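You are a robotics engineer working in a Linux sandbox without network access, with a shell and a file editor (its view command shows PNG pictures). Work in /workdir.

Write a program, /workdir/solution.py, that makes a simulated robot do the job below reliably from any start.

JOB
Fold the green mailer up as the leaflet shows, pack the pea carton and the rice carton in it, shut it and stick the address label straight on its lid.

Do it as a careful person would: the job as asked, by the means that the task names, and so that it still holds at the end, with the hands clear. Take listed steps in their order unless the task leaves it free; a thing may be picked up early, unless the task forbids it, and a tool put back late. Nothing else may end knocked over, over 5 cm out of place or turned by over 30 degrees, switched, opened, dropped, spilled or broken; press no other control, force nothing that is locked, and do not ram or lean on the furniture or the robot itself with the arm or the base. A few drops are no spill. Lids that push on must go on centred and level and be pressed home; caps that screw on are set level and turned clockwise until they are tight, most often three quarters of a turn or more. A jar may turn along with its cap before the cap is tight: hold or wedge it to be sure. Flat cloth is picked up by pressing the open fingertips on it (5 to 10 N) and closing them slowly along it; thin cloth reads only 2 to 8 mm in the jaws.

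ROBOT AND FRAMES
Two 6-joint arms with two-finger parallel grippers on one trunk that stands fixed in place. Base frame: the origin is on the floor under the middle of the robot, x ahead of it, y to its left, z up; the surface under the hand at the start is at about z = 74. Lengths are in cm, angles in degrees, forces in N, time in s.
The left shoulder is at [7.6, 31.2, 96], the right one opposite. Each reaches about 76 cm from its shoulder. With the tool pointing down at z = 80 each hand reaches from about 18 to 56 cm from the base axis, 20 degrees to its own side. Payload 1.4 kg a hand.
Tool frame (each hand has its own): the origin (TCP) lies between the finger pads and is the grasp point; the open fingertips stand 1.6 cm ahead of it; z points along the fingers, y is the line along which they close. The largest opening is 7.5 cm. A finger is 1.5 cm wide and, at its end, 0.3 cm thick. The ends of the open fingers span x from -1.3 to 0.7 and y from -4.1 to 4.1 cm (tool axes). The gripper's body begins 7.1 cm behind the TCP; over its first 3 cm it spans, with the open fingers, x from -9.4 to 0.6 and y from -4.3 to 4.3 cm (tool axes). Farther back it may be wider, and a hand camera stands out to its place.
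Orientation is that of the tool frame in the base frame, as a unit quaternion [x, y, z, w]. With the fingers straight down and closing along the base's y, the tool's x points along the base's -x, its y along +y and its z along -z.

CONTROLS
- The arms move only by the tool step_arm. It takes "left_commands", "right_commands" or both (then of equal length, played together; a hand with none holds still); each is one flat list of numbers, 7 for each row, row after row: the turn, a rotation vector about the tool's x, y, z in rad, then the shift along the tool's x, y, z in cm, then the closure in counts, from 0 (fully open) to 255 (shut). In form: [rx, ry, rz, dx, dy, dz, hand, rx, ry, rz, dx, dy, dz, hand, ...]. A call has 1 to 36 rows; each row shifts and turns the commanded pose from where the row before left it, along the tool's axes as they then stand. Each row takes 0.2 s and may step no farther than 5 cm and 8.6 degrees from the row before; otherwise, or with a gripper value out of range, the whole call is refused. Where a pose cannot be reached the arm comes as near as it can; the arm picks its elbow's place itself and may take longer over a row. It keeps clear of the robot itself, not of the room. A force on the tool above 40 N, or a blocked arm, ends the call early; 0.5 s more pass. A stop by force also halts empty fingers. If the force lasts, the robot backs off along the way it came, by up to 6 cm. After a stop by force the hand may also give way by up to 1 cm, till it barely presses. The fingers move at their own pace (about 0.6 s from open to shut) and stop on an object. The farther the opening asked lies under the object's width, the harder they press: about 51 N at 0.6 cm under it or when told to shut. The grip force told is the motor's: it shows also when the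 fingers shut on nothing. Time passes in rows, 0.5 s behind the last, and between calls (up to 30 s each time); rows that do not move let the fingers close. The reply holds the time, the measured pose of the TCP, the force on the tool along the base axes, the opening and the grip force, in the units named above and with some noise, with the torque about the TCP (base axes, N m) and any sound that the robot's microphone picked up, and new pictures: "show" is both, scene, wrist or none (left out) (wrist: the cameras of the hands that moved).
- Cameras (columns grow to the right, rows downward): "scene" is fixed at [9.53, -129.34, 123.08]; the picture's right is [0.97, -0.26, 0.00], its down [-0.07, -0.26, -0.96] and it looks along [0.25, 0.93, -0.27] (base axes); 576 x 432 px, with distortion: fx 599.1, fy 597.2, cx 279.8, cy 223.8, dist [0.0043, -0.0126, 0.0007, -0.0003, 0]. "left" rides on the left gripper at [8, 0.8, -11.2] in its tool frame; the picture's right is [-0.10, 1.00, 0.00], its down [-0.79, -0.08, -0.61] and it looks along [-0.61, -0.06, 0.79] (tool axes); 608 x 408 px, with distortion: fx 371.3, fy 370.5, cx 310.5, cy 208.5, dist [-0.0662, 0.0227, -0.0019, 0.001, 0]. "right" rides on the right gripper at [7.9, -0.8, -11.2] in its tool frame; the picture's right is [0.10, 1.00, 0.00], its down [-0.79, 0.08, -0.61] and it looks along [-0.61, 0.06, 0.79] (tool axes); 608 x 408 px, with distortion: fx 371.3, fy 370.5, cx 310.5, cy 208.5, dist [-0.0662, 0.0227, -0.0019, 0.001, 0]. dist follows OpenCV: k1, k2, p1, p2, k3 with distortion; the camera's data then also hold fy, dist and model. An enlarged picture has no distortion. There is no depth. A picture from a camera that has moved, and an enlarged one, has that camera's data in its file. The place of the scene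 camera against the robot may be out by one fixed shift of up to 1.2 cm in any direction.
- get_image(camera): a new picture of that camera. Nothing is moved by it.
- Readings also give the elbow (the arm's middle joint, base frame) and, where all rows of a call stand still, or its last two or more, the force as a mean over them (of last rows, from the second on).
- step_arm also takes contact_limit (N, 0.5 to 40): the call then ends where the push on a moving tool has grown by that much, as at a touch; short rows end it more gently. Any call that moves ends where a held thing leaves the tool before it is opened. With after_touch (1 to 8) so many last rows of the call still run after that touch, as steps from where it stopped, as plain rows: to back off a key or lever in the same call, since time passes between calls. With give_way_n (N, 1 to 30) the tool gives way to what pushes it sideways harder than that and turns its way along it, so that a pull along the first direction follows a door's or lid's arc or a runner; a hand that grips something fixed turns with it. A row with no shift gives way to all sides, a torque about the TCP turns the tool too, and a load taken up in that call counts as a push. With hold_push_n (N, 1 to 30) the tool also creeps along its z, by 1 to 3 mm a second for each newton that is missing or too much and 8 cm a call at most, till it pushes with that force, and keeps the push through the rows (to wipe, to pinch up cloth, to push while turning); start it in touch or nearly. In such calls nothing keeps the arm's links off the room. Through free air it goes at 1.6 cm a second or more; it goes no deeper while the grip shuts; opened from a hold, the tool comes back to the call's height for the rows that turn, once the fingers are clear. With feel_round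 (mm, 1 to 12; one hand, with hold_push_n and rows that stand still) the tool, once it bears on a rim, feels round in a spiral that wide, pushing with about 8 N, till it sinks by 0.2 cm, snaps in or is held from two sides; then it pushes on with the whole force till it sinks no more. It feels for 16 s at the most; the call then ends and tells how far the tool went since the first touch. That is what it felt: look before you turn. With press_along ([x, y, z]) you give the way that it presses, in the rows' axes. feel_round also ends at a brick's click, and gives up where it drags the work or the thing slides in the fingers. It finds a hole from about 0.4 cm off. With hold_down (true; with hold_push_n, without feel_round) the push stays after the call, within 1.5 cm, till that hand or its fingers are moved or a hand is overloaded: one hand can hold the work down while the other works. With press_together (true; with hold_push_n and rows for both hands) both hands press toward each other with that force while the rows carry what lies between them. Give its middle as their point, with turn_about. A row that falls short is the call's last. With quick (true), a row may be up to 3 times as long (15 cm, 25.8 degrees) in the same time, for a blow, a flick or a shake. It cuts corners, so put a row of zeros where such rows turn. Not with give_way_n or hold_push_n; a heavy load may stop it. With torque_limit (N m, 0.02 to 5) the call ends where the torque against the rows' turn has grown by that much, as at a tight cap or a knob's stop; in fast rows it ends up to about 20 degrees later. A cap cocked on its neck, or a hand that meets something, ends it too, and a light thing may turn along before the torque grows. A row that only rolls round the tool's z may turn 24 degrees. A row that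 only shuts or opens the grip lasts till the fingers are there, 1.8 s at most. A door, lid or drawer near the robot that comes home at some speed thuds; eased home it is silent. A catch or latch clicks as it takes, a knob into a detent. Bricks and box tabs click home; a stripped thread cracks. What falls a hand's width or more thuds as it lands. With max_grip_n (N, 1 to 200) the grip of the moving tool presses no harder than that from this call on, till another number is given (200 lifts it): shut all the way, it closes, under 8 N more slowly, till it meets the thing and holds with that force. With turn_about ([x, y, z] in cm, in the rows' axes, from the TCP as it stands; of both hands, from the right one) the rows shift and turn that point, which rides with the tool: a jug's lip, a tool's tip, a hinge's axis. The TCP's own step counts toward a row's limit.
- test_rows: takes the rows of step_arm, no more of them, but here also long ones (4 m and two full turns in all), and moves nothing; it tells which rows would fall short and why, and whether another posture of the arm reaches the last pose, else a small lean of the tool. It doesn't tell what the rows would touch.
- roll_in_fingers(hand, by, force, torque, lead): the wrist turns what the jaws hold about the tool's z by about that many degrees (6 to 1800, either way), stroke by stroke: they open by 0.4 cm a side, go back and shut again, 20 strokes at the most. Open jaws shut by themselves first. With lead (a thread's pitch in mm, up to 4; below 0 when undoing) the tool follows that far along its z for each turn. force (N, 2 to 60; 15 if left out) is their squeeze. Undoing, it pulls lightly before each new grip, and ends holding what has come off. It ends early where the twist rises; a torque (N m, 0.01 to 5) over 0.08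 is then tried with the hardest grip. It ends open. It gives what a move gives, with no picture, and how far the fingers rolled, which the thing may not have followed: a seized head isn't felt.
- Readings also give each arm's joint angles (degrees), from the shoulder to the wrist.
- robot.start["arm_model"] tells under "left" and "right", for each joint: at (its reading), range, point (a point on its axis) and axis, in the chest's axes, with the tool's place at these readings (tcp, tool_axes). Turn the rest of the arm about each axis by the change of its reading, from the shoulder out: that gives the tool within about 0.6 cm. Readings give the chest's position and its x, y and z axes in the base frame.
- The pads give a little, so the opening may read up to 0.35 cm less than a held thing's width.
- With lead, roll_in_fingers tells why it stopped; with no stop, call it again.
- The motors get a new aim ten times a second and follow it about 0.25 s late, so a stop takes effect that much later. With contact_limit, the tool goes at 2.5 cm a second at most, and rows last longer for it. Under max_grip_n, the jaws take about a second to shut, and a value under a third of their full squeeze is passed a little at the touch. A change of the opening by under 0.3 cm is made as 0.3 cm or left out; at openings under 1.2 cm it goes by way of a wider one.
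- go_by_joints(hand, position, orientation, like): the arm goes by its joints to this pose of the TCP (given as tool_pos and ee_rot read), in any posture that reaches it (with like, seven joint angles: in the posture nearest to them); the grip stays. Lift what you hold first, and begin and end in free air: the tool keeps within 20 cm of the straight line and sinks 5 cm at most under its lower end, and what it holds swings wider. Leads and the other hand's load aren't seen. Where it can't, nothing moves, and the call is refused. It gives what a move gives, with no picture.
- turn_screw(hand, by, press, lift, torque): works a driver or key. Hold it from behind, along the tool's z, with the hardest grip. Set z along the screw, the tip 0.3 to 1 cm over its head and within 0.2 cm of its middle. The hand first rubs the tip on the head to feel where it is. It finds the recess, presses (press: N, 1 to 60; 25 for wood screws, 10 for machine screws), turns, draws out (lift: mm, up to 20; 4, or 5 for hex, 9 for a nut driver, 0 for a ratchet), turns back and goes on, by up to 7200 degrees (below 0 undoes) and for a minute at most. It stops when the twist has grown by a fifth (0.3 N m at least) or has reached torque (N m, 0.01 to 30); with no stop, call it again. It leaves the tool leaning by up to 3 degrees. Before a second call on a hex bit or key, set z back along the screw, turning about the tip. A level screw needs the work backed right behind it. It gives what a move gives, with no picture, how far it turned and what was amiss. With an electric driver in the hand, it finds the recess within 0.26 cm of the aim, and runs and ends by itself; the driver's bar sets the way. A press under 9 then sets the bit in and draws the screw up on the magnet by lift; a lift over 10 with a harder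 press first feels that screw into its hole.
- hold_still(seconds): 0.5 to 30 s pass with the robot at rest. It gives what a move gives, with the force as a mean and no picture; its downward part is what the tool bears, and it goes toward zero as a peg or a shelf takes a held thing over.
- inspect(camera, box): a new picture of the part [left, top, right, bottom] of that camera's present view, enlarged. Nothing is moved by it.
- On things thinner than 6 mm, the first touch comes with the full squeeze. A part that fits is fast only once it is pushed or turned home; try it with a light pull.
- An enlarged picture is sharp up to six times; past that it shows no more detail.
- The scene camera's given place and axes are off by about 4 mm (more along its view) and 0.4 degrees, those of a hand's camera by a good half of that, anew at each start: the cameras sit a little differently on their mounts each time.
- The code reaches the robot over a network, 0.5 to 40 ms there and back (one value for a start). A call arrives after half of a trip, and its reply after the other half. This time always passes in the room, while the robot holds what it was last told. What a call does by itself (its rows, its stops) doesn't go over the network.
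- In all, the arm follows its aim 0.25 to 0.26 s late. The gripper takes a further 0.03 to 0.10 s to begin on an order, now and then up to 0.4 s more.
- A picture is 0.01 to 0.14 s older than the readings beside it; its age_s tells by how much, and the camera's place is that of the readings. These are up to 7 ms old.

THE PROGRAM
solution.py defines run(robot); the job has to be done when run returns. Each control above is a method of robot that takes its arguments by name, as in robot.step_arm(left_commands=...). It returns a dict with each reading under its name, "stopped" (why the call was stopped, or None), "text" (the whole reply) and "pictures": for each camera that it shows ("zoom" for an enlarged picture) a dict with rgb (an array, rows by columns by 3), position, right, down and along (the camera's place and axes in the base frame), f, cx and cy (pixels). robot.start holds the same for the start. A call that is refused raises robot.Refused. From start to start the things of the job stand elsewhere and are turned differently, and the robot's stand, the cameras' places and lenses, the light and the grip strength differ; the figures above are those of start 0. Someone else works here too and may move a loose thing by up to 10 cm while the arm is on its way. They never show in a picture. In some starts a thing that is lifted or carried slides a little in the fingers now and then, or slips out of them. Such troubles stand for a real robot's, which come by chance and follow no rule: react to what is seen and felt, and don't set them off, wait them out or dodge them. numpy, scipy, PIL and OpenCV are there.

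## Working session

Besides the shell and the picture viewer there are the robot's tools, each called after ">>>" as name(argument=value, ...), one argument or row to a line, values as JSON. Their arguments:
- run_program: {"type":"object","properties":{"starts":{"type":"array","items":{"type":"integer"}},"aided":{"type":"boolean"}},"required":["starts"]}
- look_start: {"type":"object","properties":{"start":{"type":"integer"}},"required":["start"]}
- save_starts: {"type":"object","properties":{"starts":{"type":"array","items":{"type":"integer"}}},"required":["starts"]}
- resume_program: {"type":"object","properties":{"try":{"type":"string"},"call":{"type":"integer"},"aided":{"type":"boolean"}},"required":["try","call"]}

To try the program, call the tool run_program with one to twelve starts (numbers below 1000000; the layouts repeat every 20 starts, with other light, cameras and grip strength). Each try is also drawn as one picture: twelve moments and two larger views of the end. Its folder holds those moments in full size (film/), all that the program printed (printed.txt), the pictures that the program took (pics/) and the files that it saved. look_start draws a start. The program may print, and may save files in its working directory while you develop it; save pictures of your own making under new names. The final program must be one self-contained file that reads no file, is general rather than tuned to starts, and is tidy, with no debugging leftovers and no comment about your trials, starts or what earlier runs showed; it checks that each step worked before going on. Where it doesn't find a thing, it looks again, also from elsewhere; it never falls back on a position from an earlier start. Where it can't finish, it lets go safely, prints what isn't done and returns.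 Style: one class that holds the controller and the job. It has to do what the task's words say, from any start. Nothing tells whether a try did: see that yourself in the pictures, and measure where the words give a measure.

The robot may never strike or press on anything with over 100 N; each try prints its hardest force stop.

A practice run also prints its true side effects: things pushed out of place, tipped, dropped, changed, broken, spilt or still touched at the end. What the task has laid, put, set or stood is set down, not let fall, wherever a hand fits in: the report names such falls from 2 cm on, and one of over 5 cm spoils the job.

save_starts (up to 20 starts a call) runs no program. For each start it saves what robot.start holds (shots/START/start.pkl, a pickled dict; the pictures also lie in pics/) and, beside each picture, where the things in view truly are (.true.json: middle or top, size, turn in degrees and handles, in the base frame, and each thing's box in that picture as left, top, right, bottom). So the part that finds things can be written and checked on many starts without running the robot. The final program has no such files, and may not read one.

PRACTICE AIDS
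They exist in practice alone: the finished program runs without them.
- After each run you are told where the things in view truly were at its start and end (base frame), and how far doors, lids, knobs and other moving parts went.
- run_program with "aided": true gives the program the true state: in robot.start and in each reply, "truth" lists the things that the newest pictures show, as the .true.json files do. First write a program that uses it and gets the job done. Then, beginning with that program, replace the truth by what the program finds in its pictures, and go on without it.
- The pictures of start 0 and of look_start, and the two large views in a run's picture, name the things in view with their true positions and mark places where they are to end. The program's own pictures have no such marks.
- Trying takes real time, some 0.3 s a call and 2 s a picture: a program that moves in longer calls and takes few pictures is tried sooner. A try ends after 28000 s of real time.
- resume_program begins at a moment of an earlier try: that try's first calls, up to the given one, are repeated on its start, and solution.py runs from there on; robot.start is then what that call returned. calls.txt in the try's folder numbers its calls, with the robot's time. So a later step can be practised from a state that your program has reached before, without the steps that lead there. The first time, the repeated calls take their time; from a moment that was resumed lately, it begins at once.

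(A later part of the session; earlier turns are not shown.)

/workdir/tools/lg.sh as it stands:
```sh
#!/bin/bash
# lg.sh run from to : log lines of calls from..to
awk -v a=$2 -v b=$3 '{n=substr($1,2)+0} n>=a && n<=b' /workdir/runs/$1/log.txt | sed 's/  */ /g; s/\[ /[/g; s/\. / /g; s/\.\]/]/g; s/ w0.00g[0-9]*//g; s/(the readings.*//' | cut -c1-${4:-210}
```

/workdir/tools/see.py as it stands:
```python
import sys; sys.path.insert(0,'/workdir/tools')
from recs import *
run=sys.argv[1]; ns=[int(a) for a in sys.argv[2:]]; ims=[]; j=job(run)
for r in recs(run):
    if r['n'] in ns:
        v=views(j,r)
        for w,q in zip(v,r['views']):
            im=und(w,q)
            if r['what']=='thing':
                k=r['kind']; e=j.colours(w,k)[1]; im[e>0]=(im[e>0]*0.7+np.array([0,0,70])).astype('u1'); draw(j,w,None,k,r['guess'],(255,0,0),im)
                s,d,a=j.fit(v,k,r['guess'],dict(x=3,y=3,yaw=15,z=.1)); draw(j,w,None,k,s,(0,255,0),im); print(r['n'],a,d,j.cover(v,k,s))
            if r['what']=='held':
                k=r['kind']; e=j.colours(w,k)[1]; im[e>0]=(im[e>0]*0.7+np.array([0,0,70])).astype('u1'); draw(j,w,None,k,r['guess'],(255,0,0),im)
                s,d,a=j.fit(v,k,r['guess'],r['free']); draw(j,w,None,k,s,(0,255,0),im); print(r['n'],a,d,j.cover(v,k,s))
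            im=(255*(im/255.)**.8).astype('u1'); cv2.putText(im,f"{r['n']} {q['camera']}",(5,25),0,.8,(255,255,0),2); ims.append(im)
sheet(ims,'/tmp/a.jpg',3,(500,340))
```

```bash
cd /workdir; cat runs/113_start8/grid.txt; tools/lg.sh 112_start122 33 140 150 | grep -v "^\[[0-9]*\] drag L.*F\[" | head -60; grep -E "drag" runs/112_start122/log.txt | head -24 | cut -c1-210
```

```text
{'x': 27.65, 'y': -31.1, 'yaw': -1}
45 27/-2.2:234B3.2 27/-3.3:234B3.2 36/-2.2:23B3.3 36/-3.3:2B3.3 45/-2.2:ok 45/-3.3:ok 54/-2.2:ok 54/-3.3:ok
35 27/-2.2:ok 27/-3.3:ok 36/-2.2:ok 36/-3.3:ok 45/-2.2:ok 45/-3.3:ok 54/-2.2:ok 54/-3.3:ok
25 27/-2.2:ok 27/-3.3:ok 36/-2.2:ok 36/-3.3:ok 45/-2.2:ok 45/-3.3:ok 54/-2.2:ok 54/-3.3:ok
{'x': 26, 'y': -31, 'yaw': -1}
45 27/-2.2:2345B4.2 27/-3.3:2345B4.2 36/-2.2:2345B4.6 36/-3.3:2345B4.6 45/-2.2:2345B4.6 45/-3.3:234B4.6 54/-2.2:34B4.7 54/-3.3:3B3.4
35 27/-2.2:234B2.5 27/-3.3:234B2.5 36/-2.2:234B2.5 36/-3.3:234B2.5 45/-2.2:ok 45/-3.3:ok 54/-2.2:ok 54/-3.3:ok
25 27/-2.2:ok 27/-3.3:ok 36/-2.2:ok 36/-3.3:ok 45/-2.2:ok 45/-3.3:ok 54/-2.2:ok 54/-3.3:ok
{'x': 28, 'y': -28, 'yaw': -10}
45 27/-2.2:234B5.4 27/-3.3:234B5.4 36/-2.2:2345B5.3 36/-3.3:2345B5.3 45/-2.2:2345B5.1 45/-3.3:2345B5.1 54/-2.2:2345B5.2 54/-3.3:2345B5.2
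35 27/-2.2:2B2.9 27/-3.3:2B2.9 36/-2.2:2B2.6 36/-3.3:2B2.6 45/-2.2:2B2.5 45/-3.3:2B2.5 54/-2.2:ok 54/-3.3:ok
25 27/-2.2:ok 27/-3.3:ok 36/-2.2:ok 36/-3.3:ok 45/-2.2:ok 45/-3.3:ok 54/-2.2:ok 54/-3.3:ok
{'x': 27, 'y': -36, 'yaw': 15}
45 27/-2.2:ok 27/-3.3:ok 36/-2.2:ok 36/-3.3:ok 45/-2.2:1joint 42.4 45/-3.3:1joint 42.4 54/-2.2:125joint 45.5 54/-3.3:125joint 45.5
35 27/-2.2:ok 27/-3.3:ok 36/-2.2:ok 36/-3.3:ok 45/-2.2:1joint 42.3 45/-3.3:1joint 42.3 54/-2.2:125joint 45.4 54/-3.3:125joint 45.4
25 27/-2.2:ok 27/-3.3:ok 36/-2.2:ok 36/-3.3:ok 45/-2.2:1joint 42.7 45/-3.3:1joint 42.7 54/-2.2:125joint 45.6 54/-3.3:125joint 45.6
[33] look_down_at R[-0.1 -8.9 27.9] d[-0.1 0.1 0 ] F[-1 -3 -2] w7.50g0 a0 
[34] THING label err [0.09 -0.14 0.06] 0.4 true [46.7, -54.3, 82.4] -76.0 0 {}
[34] CAL [-0.67 -0.09 0.35 -4.16 -1.26 0.64 -0.01 0.13 0 0.02 -0.01 -0.03 0.02 0.07 -0.04 -0.38 0.07 0.5 4.08 -1.57 0.77 -0.14 0.04 -0.3 -0.01 -0.04 -
[34] STEP 0 place_blank 0 t 31.9 real 57
[35] park.both L[-3 -19 18.7] d[0 0 -0.3] F[1 1 1] w7.50g0 a0 R[-2.9 -18.8 19 ] d[0.1 0.2 0 ] F[5 1 1] w7.50g0 a1 
[38] LOOK True err 0.06 -0.01 -0.2 b=0 || true | 48.4 -8.8 -39
[55] park.both L[-3 -19 18.9] d[0 -0 -0.1] F[-4 -2 0] w7.46g0 a1 R[-3.3 -18.9 19.1] d[-0.3 0.1 0.1] F[6 1 1] w7.50g0 a0 
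[58] LOOK True err 0.13 0.09 0.2 b=0 || true | 50.2 -9.5 -20
[58] FAILED place_blank | 50.2 -9.5 -20
[58] STEP 0 place_blank 1 t 60.3 real 125
[59] park.both L[-3 -19 19.1] d[0 0 0.1] F[-7 -3 -3] w7.46g0 a0 R[-3.1 -19.1 19.2] d[-0.1 -0.1 0.2] F[3 0 1] w7.50g0 a1 
[62] LOOK True err 0.14 0.16 0.2 b=0 || true | 50.2 -9.5 -20
[76] park.both L[-3.1 -19 18.9] d[-0.1 -0 -0.1] F[0 0 -3] w7.50g0 a0 R[-3.2 -19 19.2] d[-0.2 0 0.2] F[4 1 0] w7.50g0 a1 
[79] LOOK True err 0.13 0.01 0.4 b=0 || true | 49.5 -9.5 -18
[79] FAILED place_blank | 49.5 -9.5 -18
[79] STEP 0 place_blank 2 t 82.2 real 183
[80] park.both L[-3 -19.1 19 ] d[0 -0.1 -0 ] F[-9 -3 -2] w7.50g0 a0 R[-3 -19 19.1] d[0 0 0.1] F[5 2 2] w7.50g0 a0 
[83] LOOK True err 0.12 0.05 0.4 b=0 || true | 49.5 -9.5 -18
[96] park.both L[-3 -19.1 19.2] d[0 -0.1 0.2] F[0 0 -1] w7.50g0 a0 R[-3.3 -18.9 19 ] d[-0.3 0.1 -0 ] F[6 1 2] w7.46g0 a1 
[99] LOOK True err 0.10 0.04 0.0 b=0 || true | 48.6 -9.6 -15
[99] FAILED place_blank | 48.6 -9.6 -15
[99] STEP 0 place_blank 3 t 103.2 real 235
[100] park.both L[-3.1 -19.2 19.1] d[-0.1 -0.2 0.1] F[-9 -2 -2] w7.50g0 a0 R[-3 -18.9 19 ] d[0 0.1 0 ] F[4 0 1] w7.46g0 a0 
[103] LOOK True err 0.13 0.09 0.0 b=0 || true | 48.6 -9.6 -15
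[110] STOP stopped in row 3 (left hand): the force on the tool passed its limit at 40 N 
[111] move L[43.2 -8.4 -0.1] d[0.1 -0.2 -0.4] F[12 -1 12] a0 R[46.2 -27.7 -0 ] d[0.1 0.1 -0.3] F[1 1 15] a0 
[114] park.both L[-3.1 -19 18.8] d[-0.1 -0 -0.2] F[1 1 -2] w7.48g0 a2 R[-2.9 -18.9 18.7] d[0.1 0.1 -0.3] F[4 1 2] w7.50g0 a1 
[119] LOOK True err 0.11 0.08 0.3 b=0 || true | 47.2 -9.7 -11
[119] FAILED place_blank | 47.2 -9.7 -11
[119] STEP 0 place_blank 4 t 123.7 real 289
[120] park.both L[-2.9 -19.1 19 ] d[0.1 -0.1 0 ] F[-9 -4 -4] w7.48g0 a0 R[-2.9 -19 19.2] d[0.1 0 0.2] F[6 0 1] w7.50g0 a0 
[123] LOOK True err 0.11 0.14 0.3 b=0 || true | 47.2 -9.7 -11
[132] park.both L[-2.9 -19.3 18.8] d[0.1 -0.3 -0.2] F[-1 -1 -2] w7.46g0 a0 R[-3.1 -19.1 18.8] d[-0.1 -0.1 -0.2] F[4 0 2] w7.50g0 a0 
[135] LOOK True err 0.11 0.01 -0.1 b=0 || true | 44.9 -9.7 -4
[135] DONE place_blank | 44.9 -9.7 -4
[135] STEP 1 raise_front 0 t 139.9 real 337
[136] raise_front L[-12.8 -5.7 2.7] d[0.2 -0 0.2] F[-5 -6 0] w7.14g0 a0 R[10.3 -4.5 7.1] d[0 0 0.1] F[0 -1 2] a0 
[137] raise_front.press R[10.3 -4.5 2.2] d[0 -0 -0.1] F[0 0 2] a0 
[138] raise_front.press R[10.1 -4.6 0.2] d[-0.2 -0.1 -0.1] F[0 0 16] a1 
[140] raise_front L[-1.6 -6.5 14.2] d[-0.3 0 1.3] F[-9 -4 3] w5.98g1 a2 >> x=48.6 y=-9.3 yaw=-9 tilt=56 fw=5 bw=55
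[39]   drag L[57.1 -7.8  1.5] d[-0.2 -0.2 -0.8] F[-3 -2  0] w0.00g38 a1 R[ 39.5 -25.    2.3] d[-0.1  0.2  0. ] F[ 0 -1  1] w0.00g37 a0 
[40]   drag L[56.8 -7.8  0.3] d[-0.5 -0.2 -0. ] F[-5 -2 15] w0.00g38 a1 R[ 39.4 -24.9   0.1] d[-0.2  0.3 -0.2] F[-2 -1 13] w0.00g36 a1 
[41]   drag L[55.5 -8.   0.3] d[0.6 0.4 0. ] F[2 0 7] w0.00g38 a2 R[ 40.7 -26.2   0.3] d[ 0.5 -0.4 -0. ] F[-6  4 12] w0.00g36 a1 >> yaw=-37
[42]   drag L[54.  -8.1  0.3] d[0.4 0.3 0. ] F[8 3 7] w0.00g37 a1 R[ 41.8 -26.9   0.2] d[ 0.3 -0.  -0.1] F[-7  3 13] w0.00g36 a1 >> y=-9.3 yaw=-33
[43]   drag L[52.4 -8.4  0.3] d[0.4 0.2 0. ] F[8 2 7] w0.00g39 a1 R[ 42.5 -27.3   0.2] d[-0.1  0.1 -0.1] F[-6  3 13] w0.00g36 a0 >> yaw=-30
[44]   drag L[50.2 -8.7  0.1] d[-0.2 -0.  -0.2] F[5 2 7] w0.00g38 a0 R[ 42.9 -27.4   0.1] d[-0.3  0.2 -0.2] F[-8  4 14] w0.00g36 a1 >> x=47.9 yaw=-28
[45]   drag L[49.3 -8.7  0.1] d[ 1.   0.2 -0.2] F[9 2 6] w0.00g38 a3 R[ 43.3 -27.6   0.2] d[-0.4  0.2 -0.1] F[-8  2 14] w0.00g37 a1 >> x=48.3
[46]   drag L[48.4 -8.7  0.1] d[ 1.2  0.2 -0.2] F[8 1 6] w0.00g38 a3 R[ 43.5 -27.7   0.2] d[-0.7  0.2 -0.1] F[-8  2 12] w0.00g36 a2 
[47]   drag L[46.4 -9.   0.1] d[-0.  -0.1 -0.2] F[8 0 8] w0.00g38 a1 R[ 44.6 -27.9   0.2] d[ 0.2  0.  -0.1] F[-7  2 12] w0.00g36 a0 >> y=-9.7 yaw=-24
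[48]   drag L[44.7 -9.1  0.1] d[ 0.3 -0.1 -0.2] F[8 0 8] w0.00g38 a1 R[ 45.1 -28.    0.1] d[-0.4  0.1 -0.2] F[-7  1 14] w0.00g37 a1 >> yaw=-22
[49]   drag L[43.7 -9.   0.1] d[ 1.   0.  -0.2] F[9 0 6] w0.00g38 a2 R[ 45.8 -28.    0.1] d[-0.3  0.1 -0.2] F[-7  0 13] w0.00g36 a1 >> x=48.8
[50]   drag L[42.6 -8.7  0.1] d[ 0.9  0.1 -0.2] F[ 9 -1  8] w0.00g38 a2 R[ 46.  -27.9   0.1] d[-0.7  0.1 -0.2] F[-4  1 12] w0.00g36 a2 
[51]   drag L[41.4 -8.4  0.1] d[ 0.8  0.1 -0.2] F[8 1 6] w0.00g38 a2 R[ 48.1 -27.5   0.2] d[ 1.1  0.3 -0.1] F[-7 -1 11] w0.00g37 a2 >> x=50.2 yaw=-20
[52]   drag L[40.2 -8.1  0.1] d[ 0.8  0.  -0.2] F[8 0 7] w0.00g38 a2 R[ 47.8 -27.4   0. ] d[-0.1  0.1 -0.3] F[-3 -2 14] w0.00g36 a0 
[53]   drag L[39.5 -7.9  0.1] d[ 0.7 -0.  -0.2] F[9 0 8] w0.00g38 a1 R[ 48.  -27.4   0.1] d[ 0.2 -0.1 -0.2] F[ 2 -1 12] w0.00g36 a0 
[54]   drag L[39.8 -8.1 14.3] d[ 0.3 -0.2 -0. ] F[-1 -1 -2] w0.00g38 a1 R[ 48.  -27.7  14.4] d[-0.  -0.3  0.1] F[ 0  0 -2] w0.00g36 a1 
[63]   drag L[53.3 -9.   1.9] d[-0.1 -0.  -0.4] F[-3 -2  1] w0.00g36 a1 R[ 47.3 -27.5   2.1] d[ 0.   0.1 -0.2] F[0 0 2] w0.00g41 a0 
[64]   drag L[53.2 -9.   0.3] d[-0.2  0.  -0. ] F[-2  0 15] w0.00g36 a1 R[ 47.1 -27.4   0. ] d[-0.1  0.3 -0.3] F[ 1  2 14] w0.00g41 a1 
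[65]   drag L[52.  -8.8  0.3] d[0.8 0.3 0. ] F[9 2 7] w0.00g36 a2 R[ 47.1 -27.6   0. ] d[-0.   0.  -0.3] F[ 1  3 15] w0.00g40 a0 
[66]   drag L[50.9 -8.7  0.3] d[0.8 0.2 0. ] F[9 2 8] w0.00g36 a2 R[ 47.1 -27.6   0. ] d[-0.   0.2 -0.3] F[ 1  3 13] w0.00g41 a0 
[67]   drag L[48.9 -8.6  0.1] d[ 0.1  0.1 -0.2] F[8 2 9] w0.00g35 a0 R[ 47.1 -27.6   0.1] d[-0.   0.2 -0.2] F[ 2  3 12] w0.00g41 a0 >> x=49.9
[68]   drag L[48.1 -8.4  0.1] d[ 1.1  0.1 -0.2] F[9 0 7] w0.00g36 a2 R[ 47.1 -27.5  -0. ] d[-0.1  0.2 -0.3] F[ 0  0 12] w0.00g41 a0 
[69]   drag L[45.5 -8.8  0.1] d[-0.5 -0.4 -0.2] F[6 0 9] w0.00g36 a1 R[ 47.1 -27.5   0. ] d[-0.   0.1 -0.3] F[-1  0 13] w0.00g41 a0 >> yaw=-18
[70]   drag L[44.2 -8.9  0.1] d[ 0.7 -0.2 -0.2] F[9 0 8] w0.00g36 a1 R[ 47.1 -27.6   0.1] d[-0.   0.  -0.2] F[-1  0 12] w0.00g41 a0 >> x=49.5
```

```bash
cd /workdir; ls -d runs/*_start{2,102,111,112,132} 2>/dev/null | tail -12; for r in $(ls -d runs/1*_start{102,111,112,132,121,123,125,128,129,133,134,136,138,139} 2>/dev/null); do echo $r $(grep -E "(DONE|FAILED) place_blank" $r/log.txt | sed 's/.*\] //; s/place_blank//' | tr '\n' ';'); done; grep -E "drag" runs/112_start132/log.txt | head -12 | cut -c1-190
```

```text
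runs/080_start111
runs/081_start102
runs/082_start102
runs/083_start111
runs/085_start102
runs/085_start112
runs/092_start102
runs/093_start102
runs/094_start102
runs/094_start112
runs/101_start111
runs/112_start132
runs/101_start111 DONE | 39.5 -10.6 3;
runs/112_start121 DONE | 39.6 -1.8 3;
runs/112_start123 FAILED | 39.9 -8.4 1;DONE | 38.6 -9.4 1;
runs/112_start125 DONE | 39.6 2.1 -3;
runs/112_start128 DONE | 38.5 4.6 3;
runs/112_start129 DONE | 38.0 -10.1 1;
runs/112_start132 DONE | 44.3 -4.9 -3;
runs/112_start133 FAILED | 40.5 0.0 2;DONE | 39.3 0.1 0;
runs/112_start134 DONE | 38.0 4.5 -2;
runs/112_start136 DONE | 39.1 -6.4 -3;
runs/112_start138 DONE | 37.8 -1.9 -3;
runs/112_start139 FAILED | 39.5 4.6 1;DONE | 39.8 3.1 0;
[39]   drag L[ 52.  -10.    2.3] d[-0.1  0.1 -0. ] F[-2  1  1] w0.00g42 a0 R[ 43.7 -26.2   2.3] d[0. 0. 0.] F[-1  1  2] w0.00g44 a0 
[40]   drag L[51.8 -9.9  0. ] d[-0.3  0.2 -0.3] F[-1  1 14] w0.00g42 a1 R[ 43.4 -26.1   0.1] d[-0.2  0.1 -0.2] F[ 0  0 15] w0.00g44 a1 
[41]   drag L[ 50.  -10.4   0.1] d[ 0.1  0.3 -0.2] F[7 2 9] w0.00g41 a1 R[ 43.8 -25.7   0.1] d[-0.2  0.2 -0.2] F[-7 -2 12] w0.00g44 a1 >> x=47.4 yaw=-22
[42]   drag L[ 48.3 -10.8   0.1] d[ 0.2  0.3 -0.2] F[4 2 9] w0.00g42 a1 R[ 44.  -25.4   0.1] d[-0.3 -0.  -0.2] F[-4 -2 12] w0.00g44 a1 >> x=47.0 y=-7.3 yaw=-20
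[43]   drag L[ 46.5 -11.4   0.1] d[ 0.1  0.2 -0.2] F[6 2 9] w0.00g42 a0 R[ 44.4 -25.    0.1] d[-0.3  0.  -0.2] F[-8 -5 14] w0.00g44 a1 >> x=46.5 y=-6.9 yaw=-18
[44]   drag L[ 44.7 -11.9   0.1] d[ 0.   0.  -0.2] F[ 5  2 10] w0.00g41 a0 R[ 45.1 -24.4   0.1] d[ 0.   0.1 -0.2] F[-8 -5 12] w0.00g44 a0 >> x=45.9 y=-6.3 yaw=-14
[45]   drag L[ 42.8 -12.4   0.1] d[ 0.1  0.1 -0.2] F[ 6  0 10] w0.00g42 a0 R[ 45.8 -23.8   0.1] d[-0.1  0.1 -0.2] F[-7 -5 12] w0.00g44 a0 >> x=45.3 y=-5.8 yaw=-10
[46]   drag L[ 41.  -12.7   0.1] d[ 0.1  0.  -0.2] F[ 6  1 11] w0.00g42 a1 R[ 46.5 -23.1   0.1] d[-0.   0.1 -0.2] F[-8 -5 13] w0.00g44 a0 >> x=44.8 y=-5.3 yaw=-7
[47]   drag L[ 39.4 -12.9   0.1] d[ 0.3  0.  -0.2] F[ 6  0 12] w0.00g42 a1 R[ 47.1 -22.4   0.1] d[-0.1  0.  -0.2] F[-9 -6 13] w0.00g44 a0 >> x=44.3 y=-4.9 yaw=-3
[48]   drag L[ 39.7 -13.2  14.4] d[ 0.3 -0.3  0.1] F[-2 -1 -2] w0.00g42 a1 R[ 47.1 -22.7  14.3] d[-0.  -0.3 -0. ] F[ 1  0 -2] w0.00g44 a0 
[90]   drag L[ 46.9 -13.9   2.4] d[-0.2  0.   0.1] F[-1 -1  1] w0.00g44 a0 R[ 44.4 -22.6   2.4] d[-0.   0.   0.1] F[0 0 2] w0.00g44 a0 
[91]   drag L[ 46.7 -14.    0. ] d[-0.4  0.  -0.3] F[-1  1 14] w0.00g44 a1 R[ 44.1 -22.5   0.1] d[-0.3  0.1 -0.2] F[ 0  1 14] w0.00g44 a1 
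```

View /workdir/runs/112_start122/film.png

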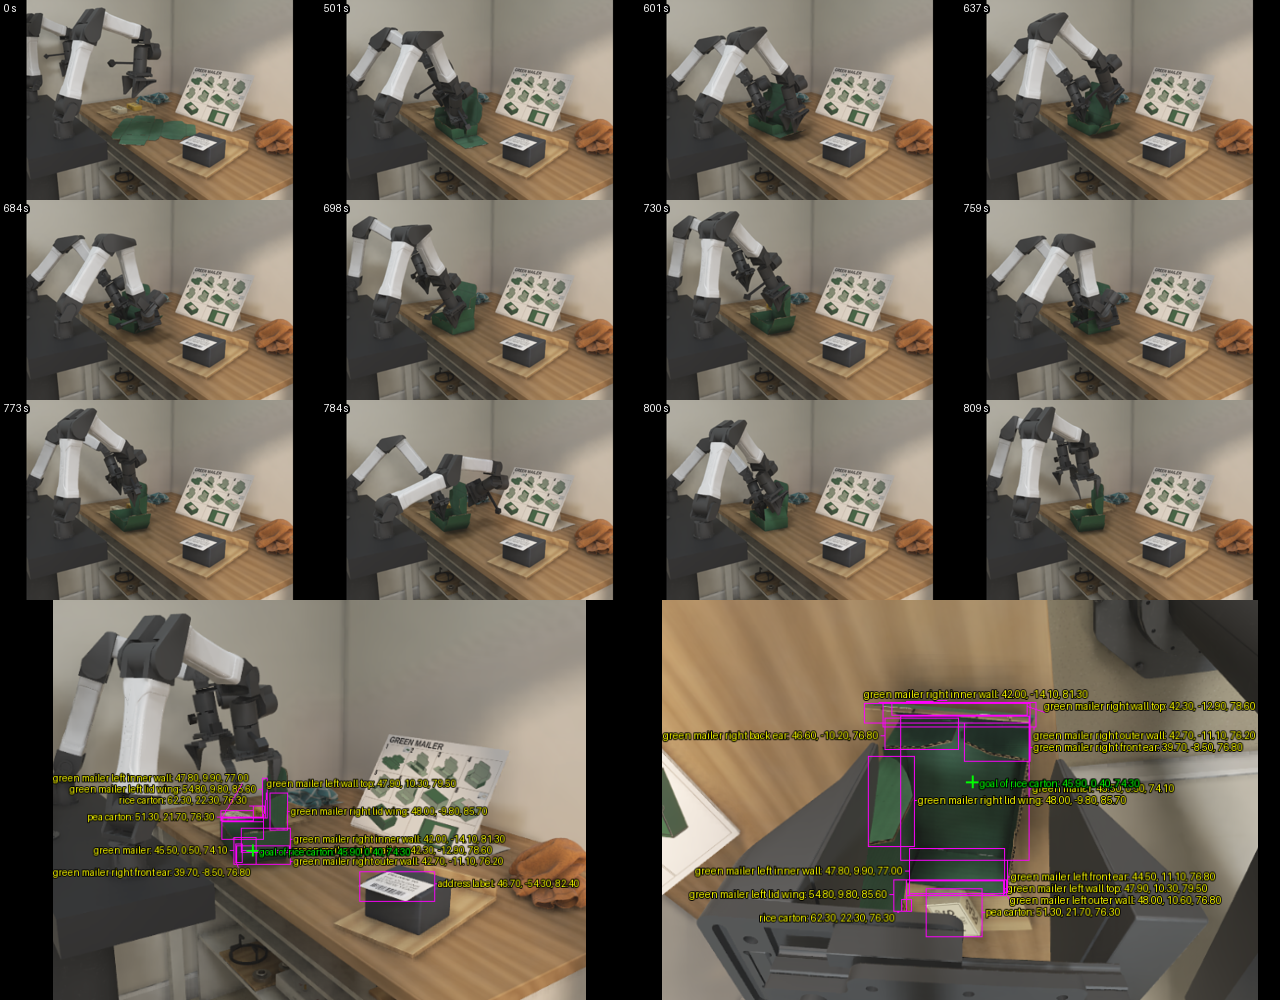

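```bash
cd /workdir; for r in 094_start102 093_start102 092_start102; do echo $r $(grep -E "(DONE|FAILED) place_blank" runs/$r/log.txt | sed 's/.*\] //; s/place_blank//' | tr '\n' ';'); done; grep -E "drag" runs/094_start102/log.txt | head -14 | cut -c1-170;  grep -E "DONE|FAILED|STOP|EDGE" runs/112_start122/log.txt | cut -c1-190 | sed -n 1,40p
```

```text
094_start102 FAILED | 46.0 -10.5 -8;DONE | 44.3 -11.1 -3;
093_start102
092_start102
[39]   drag L[57.9 -7.1  2.5] d[0.6 0.3 0.2] F[ 7  4 -1] w0.00g38 a1 R[ 39.6 -25.2   2.4] d[0.1 0.1 0.1] F[-1  1  2] w0.00g40 a0 
[40]   drag L[56.8 -7.7  0.3] d[-0.6 -0.3 -0. ] F[-7 -3 15] w0.00g38 a1 R[ 39.  -25.1  -0.1] d[-0.5  0.1 -0.4] F[-2  0 14] w0.00g41 a1 
[41]   drag L[54.9 -7.7  0.3] d[0.1 0.4 0. ] F[ 0 -2  7] w0.00g38 a1 R[ 40.7 -27.3   0. ] d[ 0.8 -1.  -0.3] F[-4  2  8] w0.00g41 a2 
[42]   drag L[53.3 -7.8  0.4] d[0.4 0.3 0.1] F[9 2 8] w0.00g38 a1 R[ 41.6 -28.2  -0. ] d[ 0.2 -0.2 -0.3] F[-6  4 10] w0.00g40 a1 
[43]   drag L[51.9 -7.8  0.3] d[0.5 0.2 0. ] F[5 1 7] w0.00g38 a1 R[ 42.3 -28.7  -0. ] d[-0.1  0.1 -0.3] F[-6  3 12] w0.00g41 a1 
[44]   drag L[50.5 -7.9  0.4] d[0.6 0.1 0.1] F[9 1 8] w0.00g39 a1 R[ 42.7 -29.   -0. ] d[-0.3  0.2 -0.3] F[-5  3 12] w0.00g41 a1 
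[45]   drag L[49.  -7.9  0.3] d[0.5 0.1 0. ] F[7 0 9] w0.00g38 a1 R[ 43.1 -29.2  -0. ] d[-0.4  0.2 -0.3] F[-6  3 12] w0.00g42 a1 
[46]   drag L[47.5 -7.9  0.4] d[0.5 0.1 0.1] F[8 3 8] w0.00g38 a1 R[ 43.7 -29.5  -0. ] d[-0.2  0.1 -0.3] F[-6  3 12] w0.00g41 a1 
[47]   drag L[46.1 -7.8  0.4] d[0.6 0.1 0.1] F[7 0 7] w0.00g38 a1 R[ 44.3 -29.7  -0. ] d[-0.2  0.1 -0.3] F[-7  2 12] w0.00g40 a1 
[48]   drag L[44.7 -7.7  0.1] d[ 0.6 -0.  -0.2] F[8 1 8] w0.00g38 a1 R[ 44.5 -29.7  -0.1] d[-0.6  0.2 -0.4] F[-10   3  14] w0.00g41 a2 
[49]   drag L[44.1 -7.6  0.1] d[ 1.4 -0.  -0.2] F[10  0  6] w0.00g38 a3 R[ 45.5 -29.9  -0. ] d[-0.   0.  -0.3] F[-6  1 12] w0.00g41 a1 
[50]   drag L[43.4 -7.4  0.1] d[ 1.3 -0.  -0.2] F[8 0 6] w0.00g38 a3 R[ 45.8 -29.8  -0.1] d[-0.4  0.1 -0.4] F[-7  1 13] w0.00g41 a1 
[51]   drag L[41.  -7.3  0.1] d[-0.4 -0.1 -0.2] F[6 0 9] w0.00g38 a1 R[ 46.1 -29.9  -0.1] d[-0.4  0.  -0.4] F[-7  0 13] w0.00g41 a1 
[52]   drag L[39.  -6.9  0.1] d[-0.1 -0.  -0.2] F[ 8  0 10] w0.00g38 a1 R[ 48.  -29.7  -0. ] d[ 0.9  0.1 -0.3] F[-8  0 10] w0.00g42 a2 
[28] EDGE 34.625
[58] FAILED place_blank  | 50.2 -9.5 -20
[79] FAILED place_blank  | 49.5 -9.5 -18
[99] FAILED place_blank  | 48.6 -9.6 -15
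[110]    STOP stopped in row 3 (left hand): the force on the tool passed its limit at 40 N (the readings are from after the stop); the commanded
[119] FAILED place_blank  | 47.2 -9.7 -11
[135] DONE place_blank  | 44.9 -9.7 -4
[150] DONE raise_front fw=54 bw=33? | 45.9 -9.0 -5
[180] DONE fold_front fw=83 bw=32? | 46.2 -8.9 -9
[215] DONE fold_back fw=82? bw=140? lbe=-10? lG=4 rbe=-10 | 45.6 -9.3 -10
[241] DONE fold_ears r fw=80? bw=81? lbe=-10? lG=4 rbe=87 rfe=86 | 44.6 -11.4 -4
[255] DONE fold_ears l fw=80? bw=78? lbe=87 lfe=86 lG=3 rbe=87 rfe=86 | 44.6 -11.3 -4
[279] FAILED fold_side l fw=83? bw=85? lbe=87 lfe=86 lw=51 lt=43 li=13 rbe=86 rfe=86 | 44.8 -11.4 -4
[284]    STOP stopped in row 34 (left hand): the held thing left the tool; the commanded pose is now the measured one
[301] DONE fold_side l fw=88? bw=88? lbe=90 lfe=90 lw=90 lt=79 li=100 rbe=86? rfe=86 | 44.4 -4.8 -2
[305]    STOP stopped in row 29 (right hand): the held thing left the tool; the commanded pose is now the measured one
[340] FAILED fold_side r fw=88? bw=88? lbe=90 lfe=90 lw=90 lt=78 li=101 rbe=87 rfe=86 rw=45 rG=46 | 44.3 -4.7 5
[344]    STOP stopped in row 28 (right hand): the held thing left the tool; the commanded pose is now the measured one
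[347]    STOP stopped in row 30 (right hand): the held thing left the tool; the commanded pose is now the measured one
[367] FAILED fold_side r fw=88? bw=88? lbe=90 lfe=90 lw=90 lt=77 li=102 rbe=87? rfe=86 rw=51 rt=10 rG=74 | 45.6 -3.8 -1
[380] FAILED fold_side r fw=88? bw=87? lbe=90 lfe=90 lw=90 lt=77 li=102 rbe=87? rfe=87? rw=52? rt=10 rG=80 | 46.6 0.4 -6
[393] FAILED fold_side r fw=88? bw=87? lbe=90? lfe=90 lw=90 lt=77 li=102 rbe=87 rfe=87 rw=52 rt=11 rG=83 | 45.5 0.5 -14
```

```bash
cd /workdir; tools/lg.sh 112_start122 300 352 200
```

```text
[301] LOOK True err 0.20 0.08 0.2 lw=87 lt=69 li=97 b=0 || true fw=88? bw=88? lbe=90 lfe=90 lw=90 lt=79 li=100 rbe=86? rfe=86 | 44.4 -4.8 -2
[301] DONE fold_side l fw=88? bw=88? lbe=90 lfe=90 lw=90 lt=79 li=100 rbe=86? rfe=86 | 44.4 -4.8 -2
[301] STEP 7 fold_side r 0 t 565.6 real 1206
[302] hold_base L[-0.4 -8 14 ] d[0.1 -0 0 ] F[-7 -5 -1] a0 R[-4 -19 15.2] d[0 -0 0.2] F[3 1 0] a0 
[303] hold_base.press L[-0.6 -4.2 2.3] d[-0.1 -0 0 ] F[1 0 2] a0 
[304] hold_base.press L[-0.8 -4.5 0.5] d[-0.3 -0.3 0.2] F[-2 -2 17] a1 
[305] STOP stopped in row 29 (right hand): the held thing left the tool; the commanded pose is now the measured one
[306] move L[-0.4 -4.4 0.5] d[0.1 -0.2 0.2] F[0 0 17] a1 >> x=44.8 y=-5.4 yaw=7
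[307] move R[-0.2 -22.2 15 ] d[-0.2 -0.2 0 ] F[7 -2 0] w5.02g0 a1 
[307] square_back R[-0.2 -22.2 15 ] d[-0.2 -0.2 0 ] F[7 -2 0] w5.02g0 a1 
[308] raise_side R[-1.2 -22.1 0.4] d[-0.2 -0.6 0.4] F[-2 -8 0] w5.08g4 a1 
[309] raise_side R[-1 -16.8 4.1] d[-0 3.6 0.4] F[3 0 -1] w5.02g0 a8 
[310] raise_side R[-1.1 -23.8 5.3] d[-0.1 -0.3 0.3] F[-4 0 0] w5.02g0 a1 
[312] LOOK True err -0.06 0.08 0.6 b=0 || true fw=88 bw=90 lid=3? lbe=90 lfe=90 lw=90 lt=78 li=101 rbe=86? rfe=86 | 45.0 -5.4 8
[313] raise_side R[-1.7 -21.2 0.2] d[-0.7 0.3 0.2] F[-3 -6 -1] w5.06g3 a2 
[314] raise_side R[-1.7 -20.4 3.7] d[-0.7 0.1 -0 ] F[6 -8 0] w5.08g4 a2 >> ri=12 rt=13 rw=5
[315] raise_side R[-1.2 -23.7 5.2] d[-0.2 -0.2 0.2] F[-6 1 1] w5.02g0 a1 >> ri=-0 rt=-0 rw=0
[316] raise_side R[-2 -21.2 0.2] d[-1 0.3 0.2] F[-5 -7 2] w5.08g3 a2 
[317] raise_side R[-1.9 -20.3 3.6] d[-0.9 0.1 -0.2] F[3 -8 2] w5.08g4 a2 >> ri=14 rt=14
[318] raise_side R[-1.4 -19.2 1.4] d[-0.4 -0.2 0.1] F[1 -1 3] w5.02g0 a1 >> ri=3 rt=3
[319] raise_side R[-1.3 -17.5 2.6] d[-0.3 -0.2 -0.1] F[5 -3 -3] a1 
[320] raise_side R[-1.2 -19.9 7.3] d[-0.2 -0.1 0.2] F[-1 1 -2] w4.96g0 a1 
[322] LOOK True err 0.05 0.13 1.4 b=0 || true fw=88 bw=90 lid=3? lbe=90 lfe=90? lw=90 lt=78 li=101 rbe=86? rfe=86 rt=3 ri=3 | 45.0 -5.4 8
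[323] raise_side R[-1.5 -20.9 0.3] d[-0.5 0.6 0.3] F[0 -7 0] w5.02g2 a2 
[324] raise_side R[-1.6 -20.4 3 ] d[-0.6 0 -0.8] F[8 -7 -3] w4.96g0 a2 >> ri=9 rt=9
[325] raise_side R[-1.1 -20.1 1.3] d[-0.1 -1.1 0 ] F[1 -2 1] w4.98g1 a2 >> x=44.4 y=-4.9 yaw=5 ri=14
[326] raise_side R[-1 -17.3 3.1] d[-0 -0 0.4] F[4 -1 0] w0.34g12 a1 >> ri=36 rt=20
[327] raise_side R[-0.6 -12 8.7] d[0.4 -1.9 0.2] F[-2 -9 -1] w0.29g10 a4 >> ri=30 rw=53 rG=29
[329] raise_side R[-1 -15.2 12.8] d[-0 -0.3 0.2] F[0 1 -3] w4.01g0 a1 >> ri=16 rt=8 rG=19
[330] roll_side R[-1.8 -11.2 4 ] d[-0.8 -0.6 -0.6] F[2 -6 -4] w3.80g2 a2 >> ri=3 rt=-5 rw=66
[331] roll_side R[-2.1 -9.9 4.2] d[-1.1 0.7 0.5] F[-6 -4 16] w2.52g0 a3 >> ri=12 rt=7 rw=86
[332] roll_side R[-1.6 -10.1 4.7] d[-0.6 -0.1 1 ] F[-1 1 6] w0.32g53 a1 >> ri=-0
[333] fold_side R[-1.4 -11.1 10 ] d[-0.4 -0.5 -0 ] F[0 -1 -3] w7.01g0 a1 >> rt=3 rw=63 rG=46
[334] fold_side L[-0 -5.7 12.4] d[-0 -0.2 -0.2] F[0 0 -2] a1 R[-1.7 -11.5 12.6] d[-0.2 -0.4 -0 ] F[0 0 -2] w7.01g0 a1 >> rw=45 lid=-1
[335] park.both L[-3.3 -19.2 18.8] d[-0.3 -0.2 -0.2] F[3 3 0] w7.50g0 a2 R[-3.2 -19.1 19.1] d[-0.2 -0.1 0.1] F[-4 -1 -2] w7.33g0 a1 
[340] LOOK True err 0.19 0.14 -0.2 rw=32 rt=-4 ri=39 b=0 || true fw=88? bw=88? lbe=90 lfe=90 lw=90 lt=78 li=101 rbe=87 rfe=86 rw=45 rG=46 | 44.3 -4.7 5
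[340] FAILED fold_side r fw=88? bw=88? lbe=90 lfe=90 lw=90 lt=78 li=101 rbe=87 rfe=86 rw=45 rG=46 | 44.3 -4.7 5
[340] STEP 7 fold_side r 1 t 656.2 real 1423
[341] hold_base L[-0.4 -8 14 ] d[0.1 0 0 ] F[-2 -2 0] a0 R[-4 -19 15.1] d[0 -0 0.1] F[3 0 0] a0 
[342] hold_base.press L[-0.5 -4.1 2.4] d[-0 0.1 0.1] F[1 0 3] a0 
[343] hold_base.press L[-0.6 -4.4 0.5] d[-0.1 -0.2 0.2] F[-2 -1 18] a1 
[344] STOP stopped in row 28 (right hand): the held thing left the tool; the commanded pose is now the measured one
[345] move L[-0.2 -4.3 0.5] d[0.3 -0.1 0.2] F[1 0 16] a1 >> x=45.6 yaw=15 rG=4
[346] move R[-0.4 -22.2 14.9] d[-0.4 -0.2 -0.1] F[1 -1 0] w4.98g0 a1 
[346] square_back R[-0.4 -22.2 14.9] d[-0.4 -0.2 -0.1] F[1 -1 0] w4.98g0 a1 
[347] STOP stopped in row 30 (right hand): the held thing left the tool; the commanded pose is now the measured one
[348] move L[-0.1 -4.2 0.5] d[0.4 -0 0.2] F[2 -1 15] a1 >> x=46.1 y=-3.0 yaw=11 rw=51
[349] move R[-1.7 -10.2 4.4] d[-0.7 0.4 -0.2] F[-2 -4 1] w3.74g3 a2 >> ri=-15 rt=-12 rw=81
[349] roll_side R[-1.7 -10.2 4.4] d[-0.7 0.4 -0.2] F[-2 -4 1] w3.74g3 a2 
[350] roll_side R[-1.8 -10.4 3.2] d[-0.8 0.2 -0.5] F[-4 -6 4] w2.58g2 a3 >> ri=3 rt=0
[351] roll_side R[-1.5 -9.3 3.5] d[-0.5 0.7 -0.2] F[2 1 -6] w0.67g16 a3 >> ri=-3 rt=-4 rw=90
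[352] slide_box L[-2.5 -17.2 15.1] d[-0 -0.2 0.1] F[4 3 0] a2 >> x=47.3 y=-3.5 yaw=8 rG=72
```

```bash
cd /workdir/tools; python3 see.py 112_start122 38 58 119; python3 - <<'E'
import json,glob
d=json.load(open(glob.glob('/workdir/shots/2/pics/*scene*.true.json')[0]))
d=d if isinstance(d,list) else d.get('things',d)
for t in d:
    if 'mailer ' not in t['name']: print(t['name'],t.get('centre'),t.get('size'),t.get('yaw'))
E
```

```text
green mailer [48.4, -8.8, 74.1] [20.6, 12.3, 0.3] -129.0
pea carton [51.5, 21.0, 76.3] [9.5, 5.4, 2.8] -82.0
rice carton [62.4, 22.0, 76.3] [9.5, 5.4, 2.8] -89.0
address label [46.7, -54.3, 82.4] [10.0, 9.2, 0.0] -76.0
```

View /tmp/a.jpg

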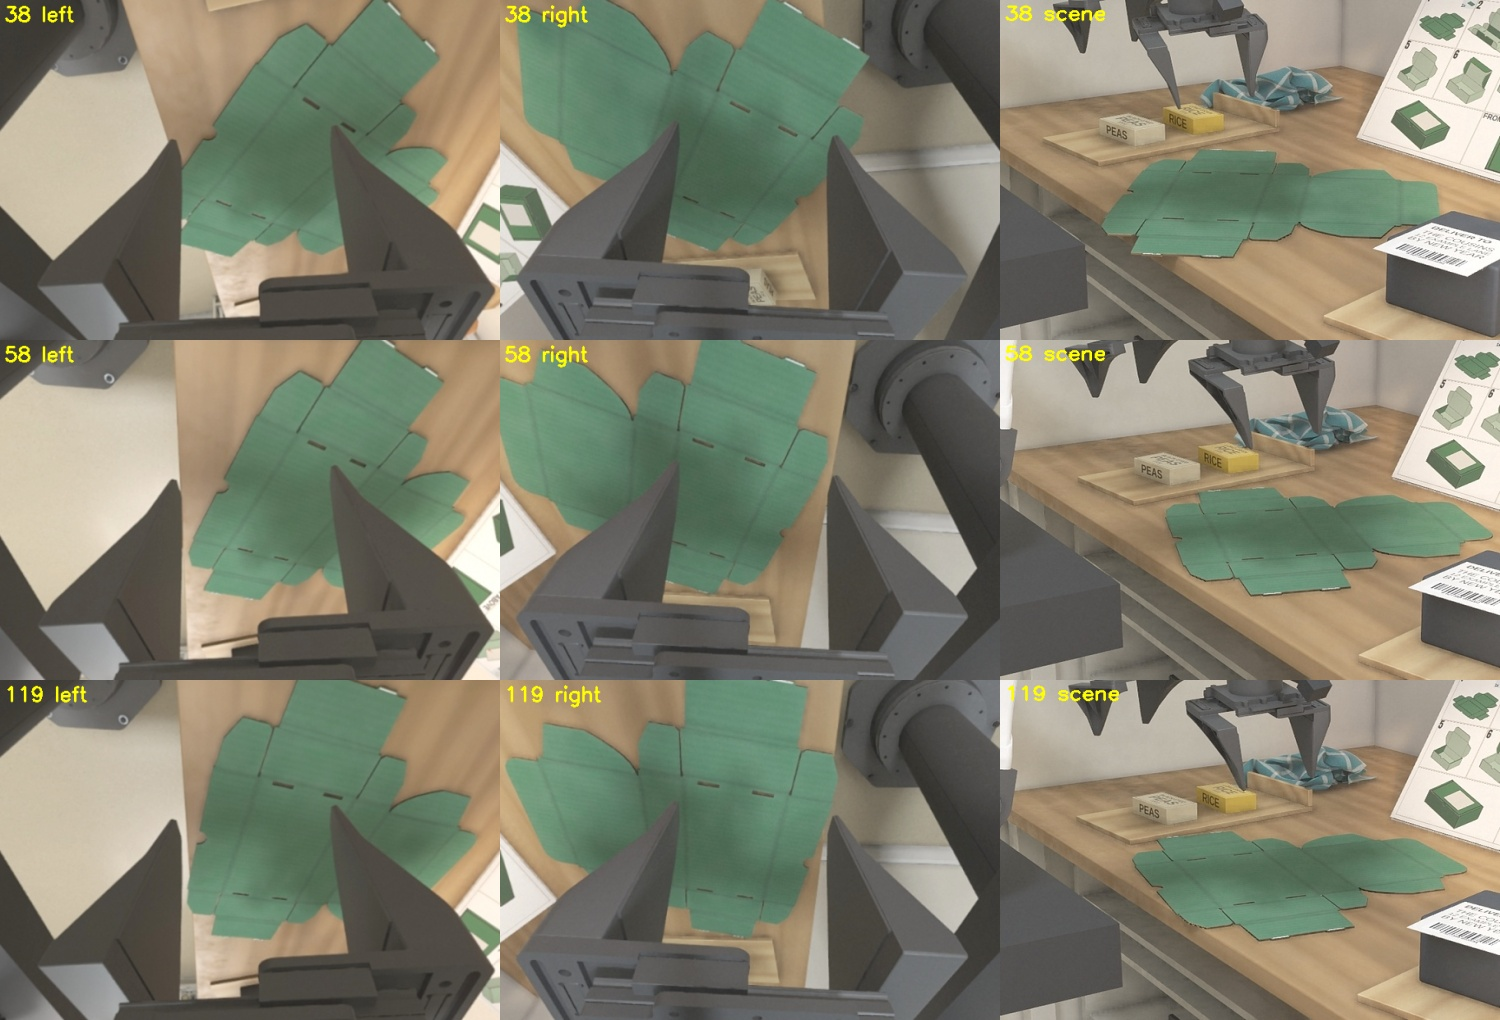

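```bash
cd /workdir; tools/lg.sh 112_start122 255 300 170 | cut -c1-170 | head -44; for s in 121 138 132 136; do grep -E "square_(front|back)" runs/112_start$s/log.txt | cut -c1-140|head -3; done
```

```text
[255] LOOK True err 0.12 -0.15 0.1 lfe=86 lbe=85 bw=79 fw=81 b=0 || true fw=80? bw=78? lbe=87 lfe=86 lG=3 rbe=87 rfe=86 | 44.6 -11.3 -4
[255] DONE fold_ears l fw=80? bw=78? lbe=87 lfe=86 lG=3 rbe=87 rfe=86 | 44.6 -11.3 -4
[255] STEP 6 fold_side l 0 t 435.3 real 902
[256] hold_base L[-3.7 -19.1 14.8] d[0.3 -0.1 -0.2] F[2 2 2] a0 R[-0.3 -7.9 14.1] d[0.2 0.1 0.1] F[-4 -2 -2] a0 
[257] hold_base.press R[-0.3 -4.3 2.1] d[0.2 -0.1 -0.2] F[1 0 3] a1 
[258] hold_base.press R[-0.9 -4.5 0.2] d[-0.4 -0.3 -0.1] F[-3 0 21] a1 
[259] square_front L[-8.7 -7.9 8.8] d[0.3 0.1 -0.2] F[3 4 -2] a0 
[261] square_back L[-0.4 -22.2 14.2] d[-0.4 -0.2 -0.8] F[2 0 -1] w5.00g0 a1 >> bw=86 lG=-2
[262] raise_side L[-1 -20.9 0.3] d[0 0.6 0.3] F[-5 -8 -2] w5.04g3 a1 
[263] raise_side L[-1 -20.1 3.5] d[-0 0.3 -0.3] F[4 -5 -1] w5.06g4 a1 >> lw=4 lt=13 li=13
[264] raise_side L[-0.8 -23.6 4.7] d[0.2 -0.1 -0.3] F[-2 0 -2] w5.00g0 a0 >> lw=0 lt=0 li=0
[265] raise_side L[-1 -20.9 0.2] d[-0 0.6 0.2] F[-5 -9 0] w5.04g3 a1 
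[266] raise_side L[-1.1 -20 3.7] d[-0.1 0.4 -0 ] F[8 -3 -1] w5.06g3 a1 >> lw=6 lt=14 li=13
[267] raise_side L[-0.8 -19 1.2] d[0.2 -0 -0.1] F[3 -1 0] w5.00g0 a0 >> lw=1 lt=35 li=6
[268] raise_side L[-1.1 -16.9 2.4] d[-0.1 0.4 -0.2] F[-2 -1 -1] w0.21g53 a1 >> lt=47
[269] raise_side L[-1.2 -10.4 8 ] d[-0.2 -0.3 -0.5] F[-7 -8 -1] w0.21g53 a1 >> lw=80 lt=22 li=0
[271] raise_side L[-0.8 -14.8 12.6] d[0.2 0 -0 ] F[3 2 -2] w4.01g0 a0 >> lw=42 lt=31
[272] roll_side L[-0.7 -10.4 4.9] d[0.3 0.2 0.3] F[-2 -7 1] w3.80g1 a1 >> lw=90 lfe=91 lt=37 li=6
[273] roll_side L[-0.5 -9.9 5.6] d[0.5 0.7 1.9] F[-5 -7 15] w2.69g0 a1 >> lfe=101 lt=76 li=27 lbe=108
[274] fold_side L[-0.5 -10.8 9.7] d[0.5 -0.2 -0.3] F[0 -1 -2] w7.03g0 a1 >> lw=51 lfe=86 lt=43 li=13 lbe=87
[275] fold_side L[-0.2 -11 12.2] d[0.4 -0.2 -0.4] F[1 0 -2] w7.03g0 a0 R[-0.6 -4.3 12.4] d[0.2 0.2 -0.2] F[1 -1 -2] a0 
[276] park.both L[-2.6 -19 19 ] d[0.4 0 -0 ] F[-1 0 0] w7.35g0 a0 R[-2.9 -19 19 ] d[0.1 -0 -0 ] F[4 1 -1] w7.48g0 a0 
[279] LOOK True err 0.09 0.08 -0.0 lw=52 lt=-1 li=58 b=0 || true fw=83? bw=85? lbe=87 lfe=86 lw=51 lt=43 li=13 rbe=86 rfe=86 | 44.8 -11.4 -4
[279] FAILED fold_side l fw=83? bw=85? lbe=87 lfe=86 lw=51 lt=43 li=13 rbe=86 rfe=86 | 44.8 -11.4 -4
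[279] STEP 6 fold_side l 1 t 506.2 real 1065
[280] hold_base L[-3.7 -19.1 14.9] d[0.3 -0.1 -0.1] F[3 3 0] a0 R[-0.4 -8.1 13.9] d[0.1 -0.1 -0.1] F[-5 -2 -1] a0 
[281] hold_base.press R[-0.4 -4.3 2.2] d[0.1 -0.1 -0.1] F[1 -1 2] a0 
[282] hold_base.press R[-0.8 -4.4 0.2] d[-0.3 -0.2 -0.1] F[-3 -2 23] a1 
[283] square_front L[-8.8 -8.2 8.8] d[0.2 -0.2 -0.2] F[2 4 -2] a0 
[284] STOP stopped in row 34 (left hand): the held thing left the tool; the commanded pose is now the measured one
[285] move R[-0.6 -4.1 0.3] d[-0.1 0.1 -0 ] F[-2 -2 18] a0 >> x=45.2 bw=90 lG=-7
[286] move L[-0.5 -22.3 14.5] d[-0.5 -0.3 -0.5] F[-5 -1 -1] w4.96g0 a1 >> bw=83
[286] square_back L[-0.5 -22.3 14.5] d[-0.5 -0.3 -0.5] F[-5 -1 -1] w4.96g0 a1 
[287] roll_side L[-1.4 -10.1 4.8] d[-0.4 0.5 0.2] F[-2 -4 3] w3.80g1 a2 >> lw=90 lfe=90 lG=-1
[288] roll_side L[-2 -10 1.8] d[-1 0.6 -1.9] F[-3 -6 3] w2.42g2 a2 >> fw=85 lt=94 li=67
[289] roll_side L[-1.7 -9.7 2 ] d[-0.7 0.3 -1.7] F[4 6 -6] w0.86g24 a1 >> lt=68 li=112
[290] slide_box R[-2.8 -17.1 14.8] d[-0.3 -0.1 -0.2] F[0 2 -4] a1 
[291] slide_box L[-1.4 -10.6 2.9] d[-0.4 -0.6 -0.8] F[5 5 -2] w0.86g24 a2 R[-2.6 -17.1 14.9] d[-0.1 -0.1 -0.1] F[-3 0 -1] a1 >> x=44.3 y=-5.0 yaw=-1
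[292] lock_side L[-0.5 -9.2 4.2] d[0.5 1.7 0.5] F[-4 -6 13] w1.39g53 a8 heard: click, click >> x=45.4 y=-6.7 tilt=7 lt=81 li=99
[293] lock_side L[-1.1 -10.2 3.1] d[-0.1 -0.2 -0.6] F[2 3 -1] w2.48g0 a1 >> x=44.4 y=-4.8 tilt=0 bw=88
[294] fold_side L[-1 -10.8 9.6] d[-0 -0.2 -0.4] F[0 0 -2] w7.01g0 a0 
[295] fold_side L[-1 -10.9 12.2] d[0 -0.1 -0.4] F[-2 -1 -2] w7.01g0 a1 R[-2.8 -17.1 15.9] d[-0.2 -0.1 -0.5] F[0 -1 -1] a2 
[296] park.both L[-3.1 -19 18.8] d[-0.1 0 -0.2] F[0 1 -1] w7.33g0 a0 R[-3.1 -19.1 18.5] d[-0.1 -0.1 -0.5] F[-3 -1 -1] w7.50g0 a2 
[159]   square_front L[-9.  -7.9  9.1] d[0.  0.1 0.1] F[ 1  3 -2] w0.00g36 a0 >> fw=87
[161]   square_back L[  0.1 -22.   15.1] d[0.1 0.  0.1] F[3 0 0] w5.03g0 a0 >> lG=-2
[189]   square_back R[  0.1 -22.   15. ] d[0.1 0.  0. ] F[ 8 -1  2] w4.96g0 a0 >> rG=-5
[170]   square_front L[-8.8 -8.   9. ] d[0.2 0.  0. ] F[ 3  4 -2] w0.00g42 a1 >> fw=86
[172]   square_back L[  0.1 -21.9  15.1] d[0.1 0.1 0.1] F[ 4 -1  0] w5.00g0 a0 >> lG=-2
[201]   square_front L[-9.  -7.6  9. ] d[ 0.   0.4 -0. ] F[ 2  3 -1] w0.00g43 a1 >> fw=86
[157]   square_front L[-9.1 -7.9  8.9] d[-0.1  0.1 -0.1] F[ 1  3 -1] w0.00g43 a0 >> fw=86
[159]   square_back L[ -0.1 -22.   14.8] d[-0.1 -0.  -0.2] F[ 6 -1  0] w5.04g0 a0 >> lG=-2
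[187]   square_back R[  0.1 -22.   14.9] d[ 0.1 -0.  -0.1] F[ 6 -1  0] w5.03g0 a0 
[155]   square_front L[-9.  -8.1  9. ] d[-0.  -0.1  0. ] F[ 2  4 -2] w0.00g40 a0 >> fw=88
[157]   square_back L[ -0.1 -22.   15.1] d[-0.1  0.   0.1] F[4 0 0] w4.96g0 a0 >> bw=80 lG=-2
[179]   square_front L[-9.1 -7.9  9.2] d[-0.1  0.1  0.2] F[ 3  5 -1] w0.00g42 a0 
```

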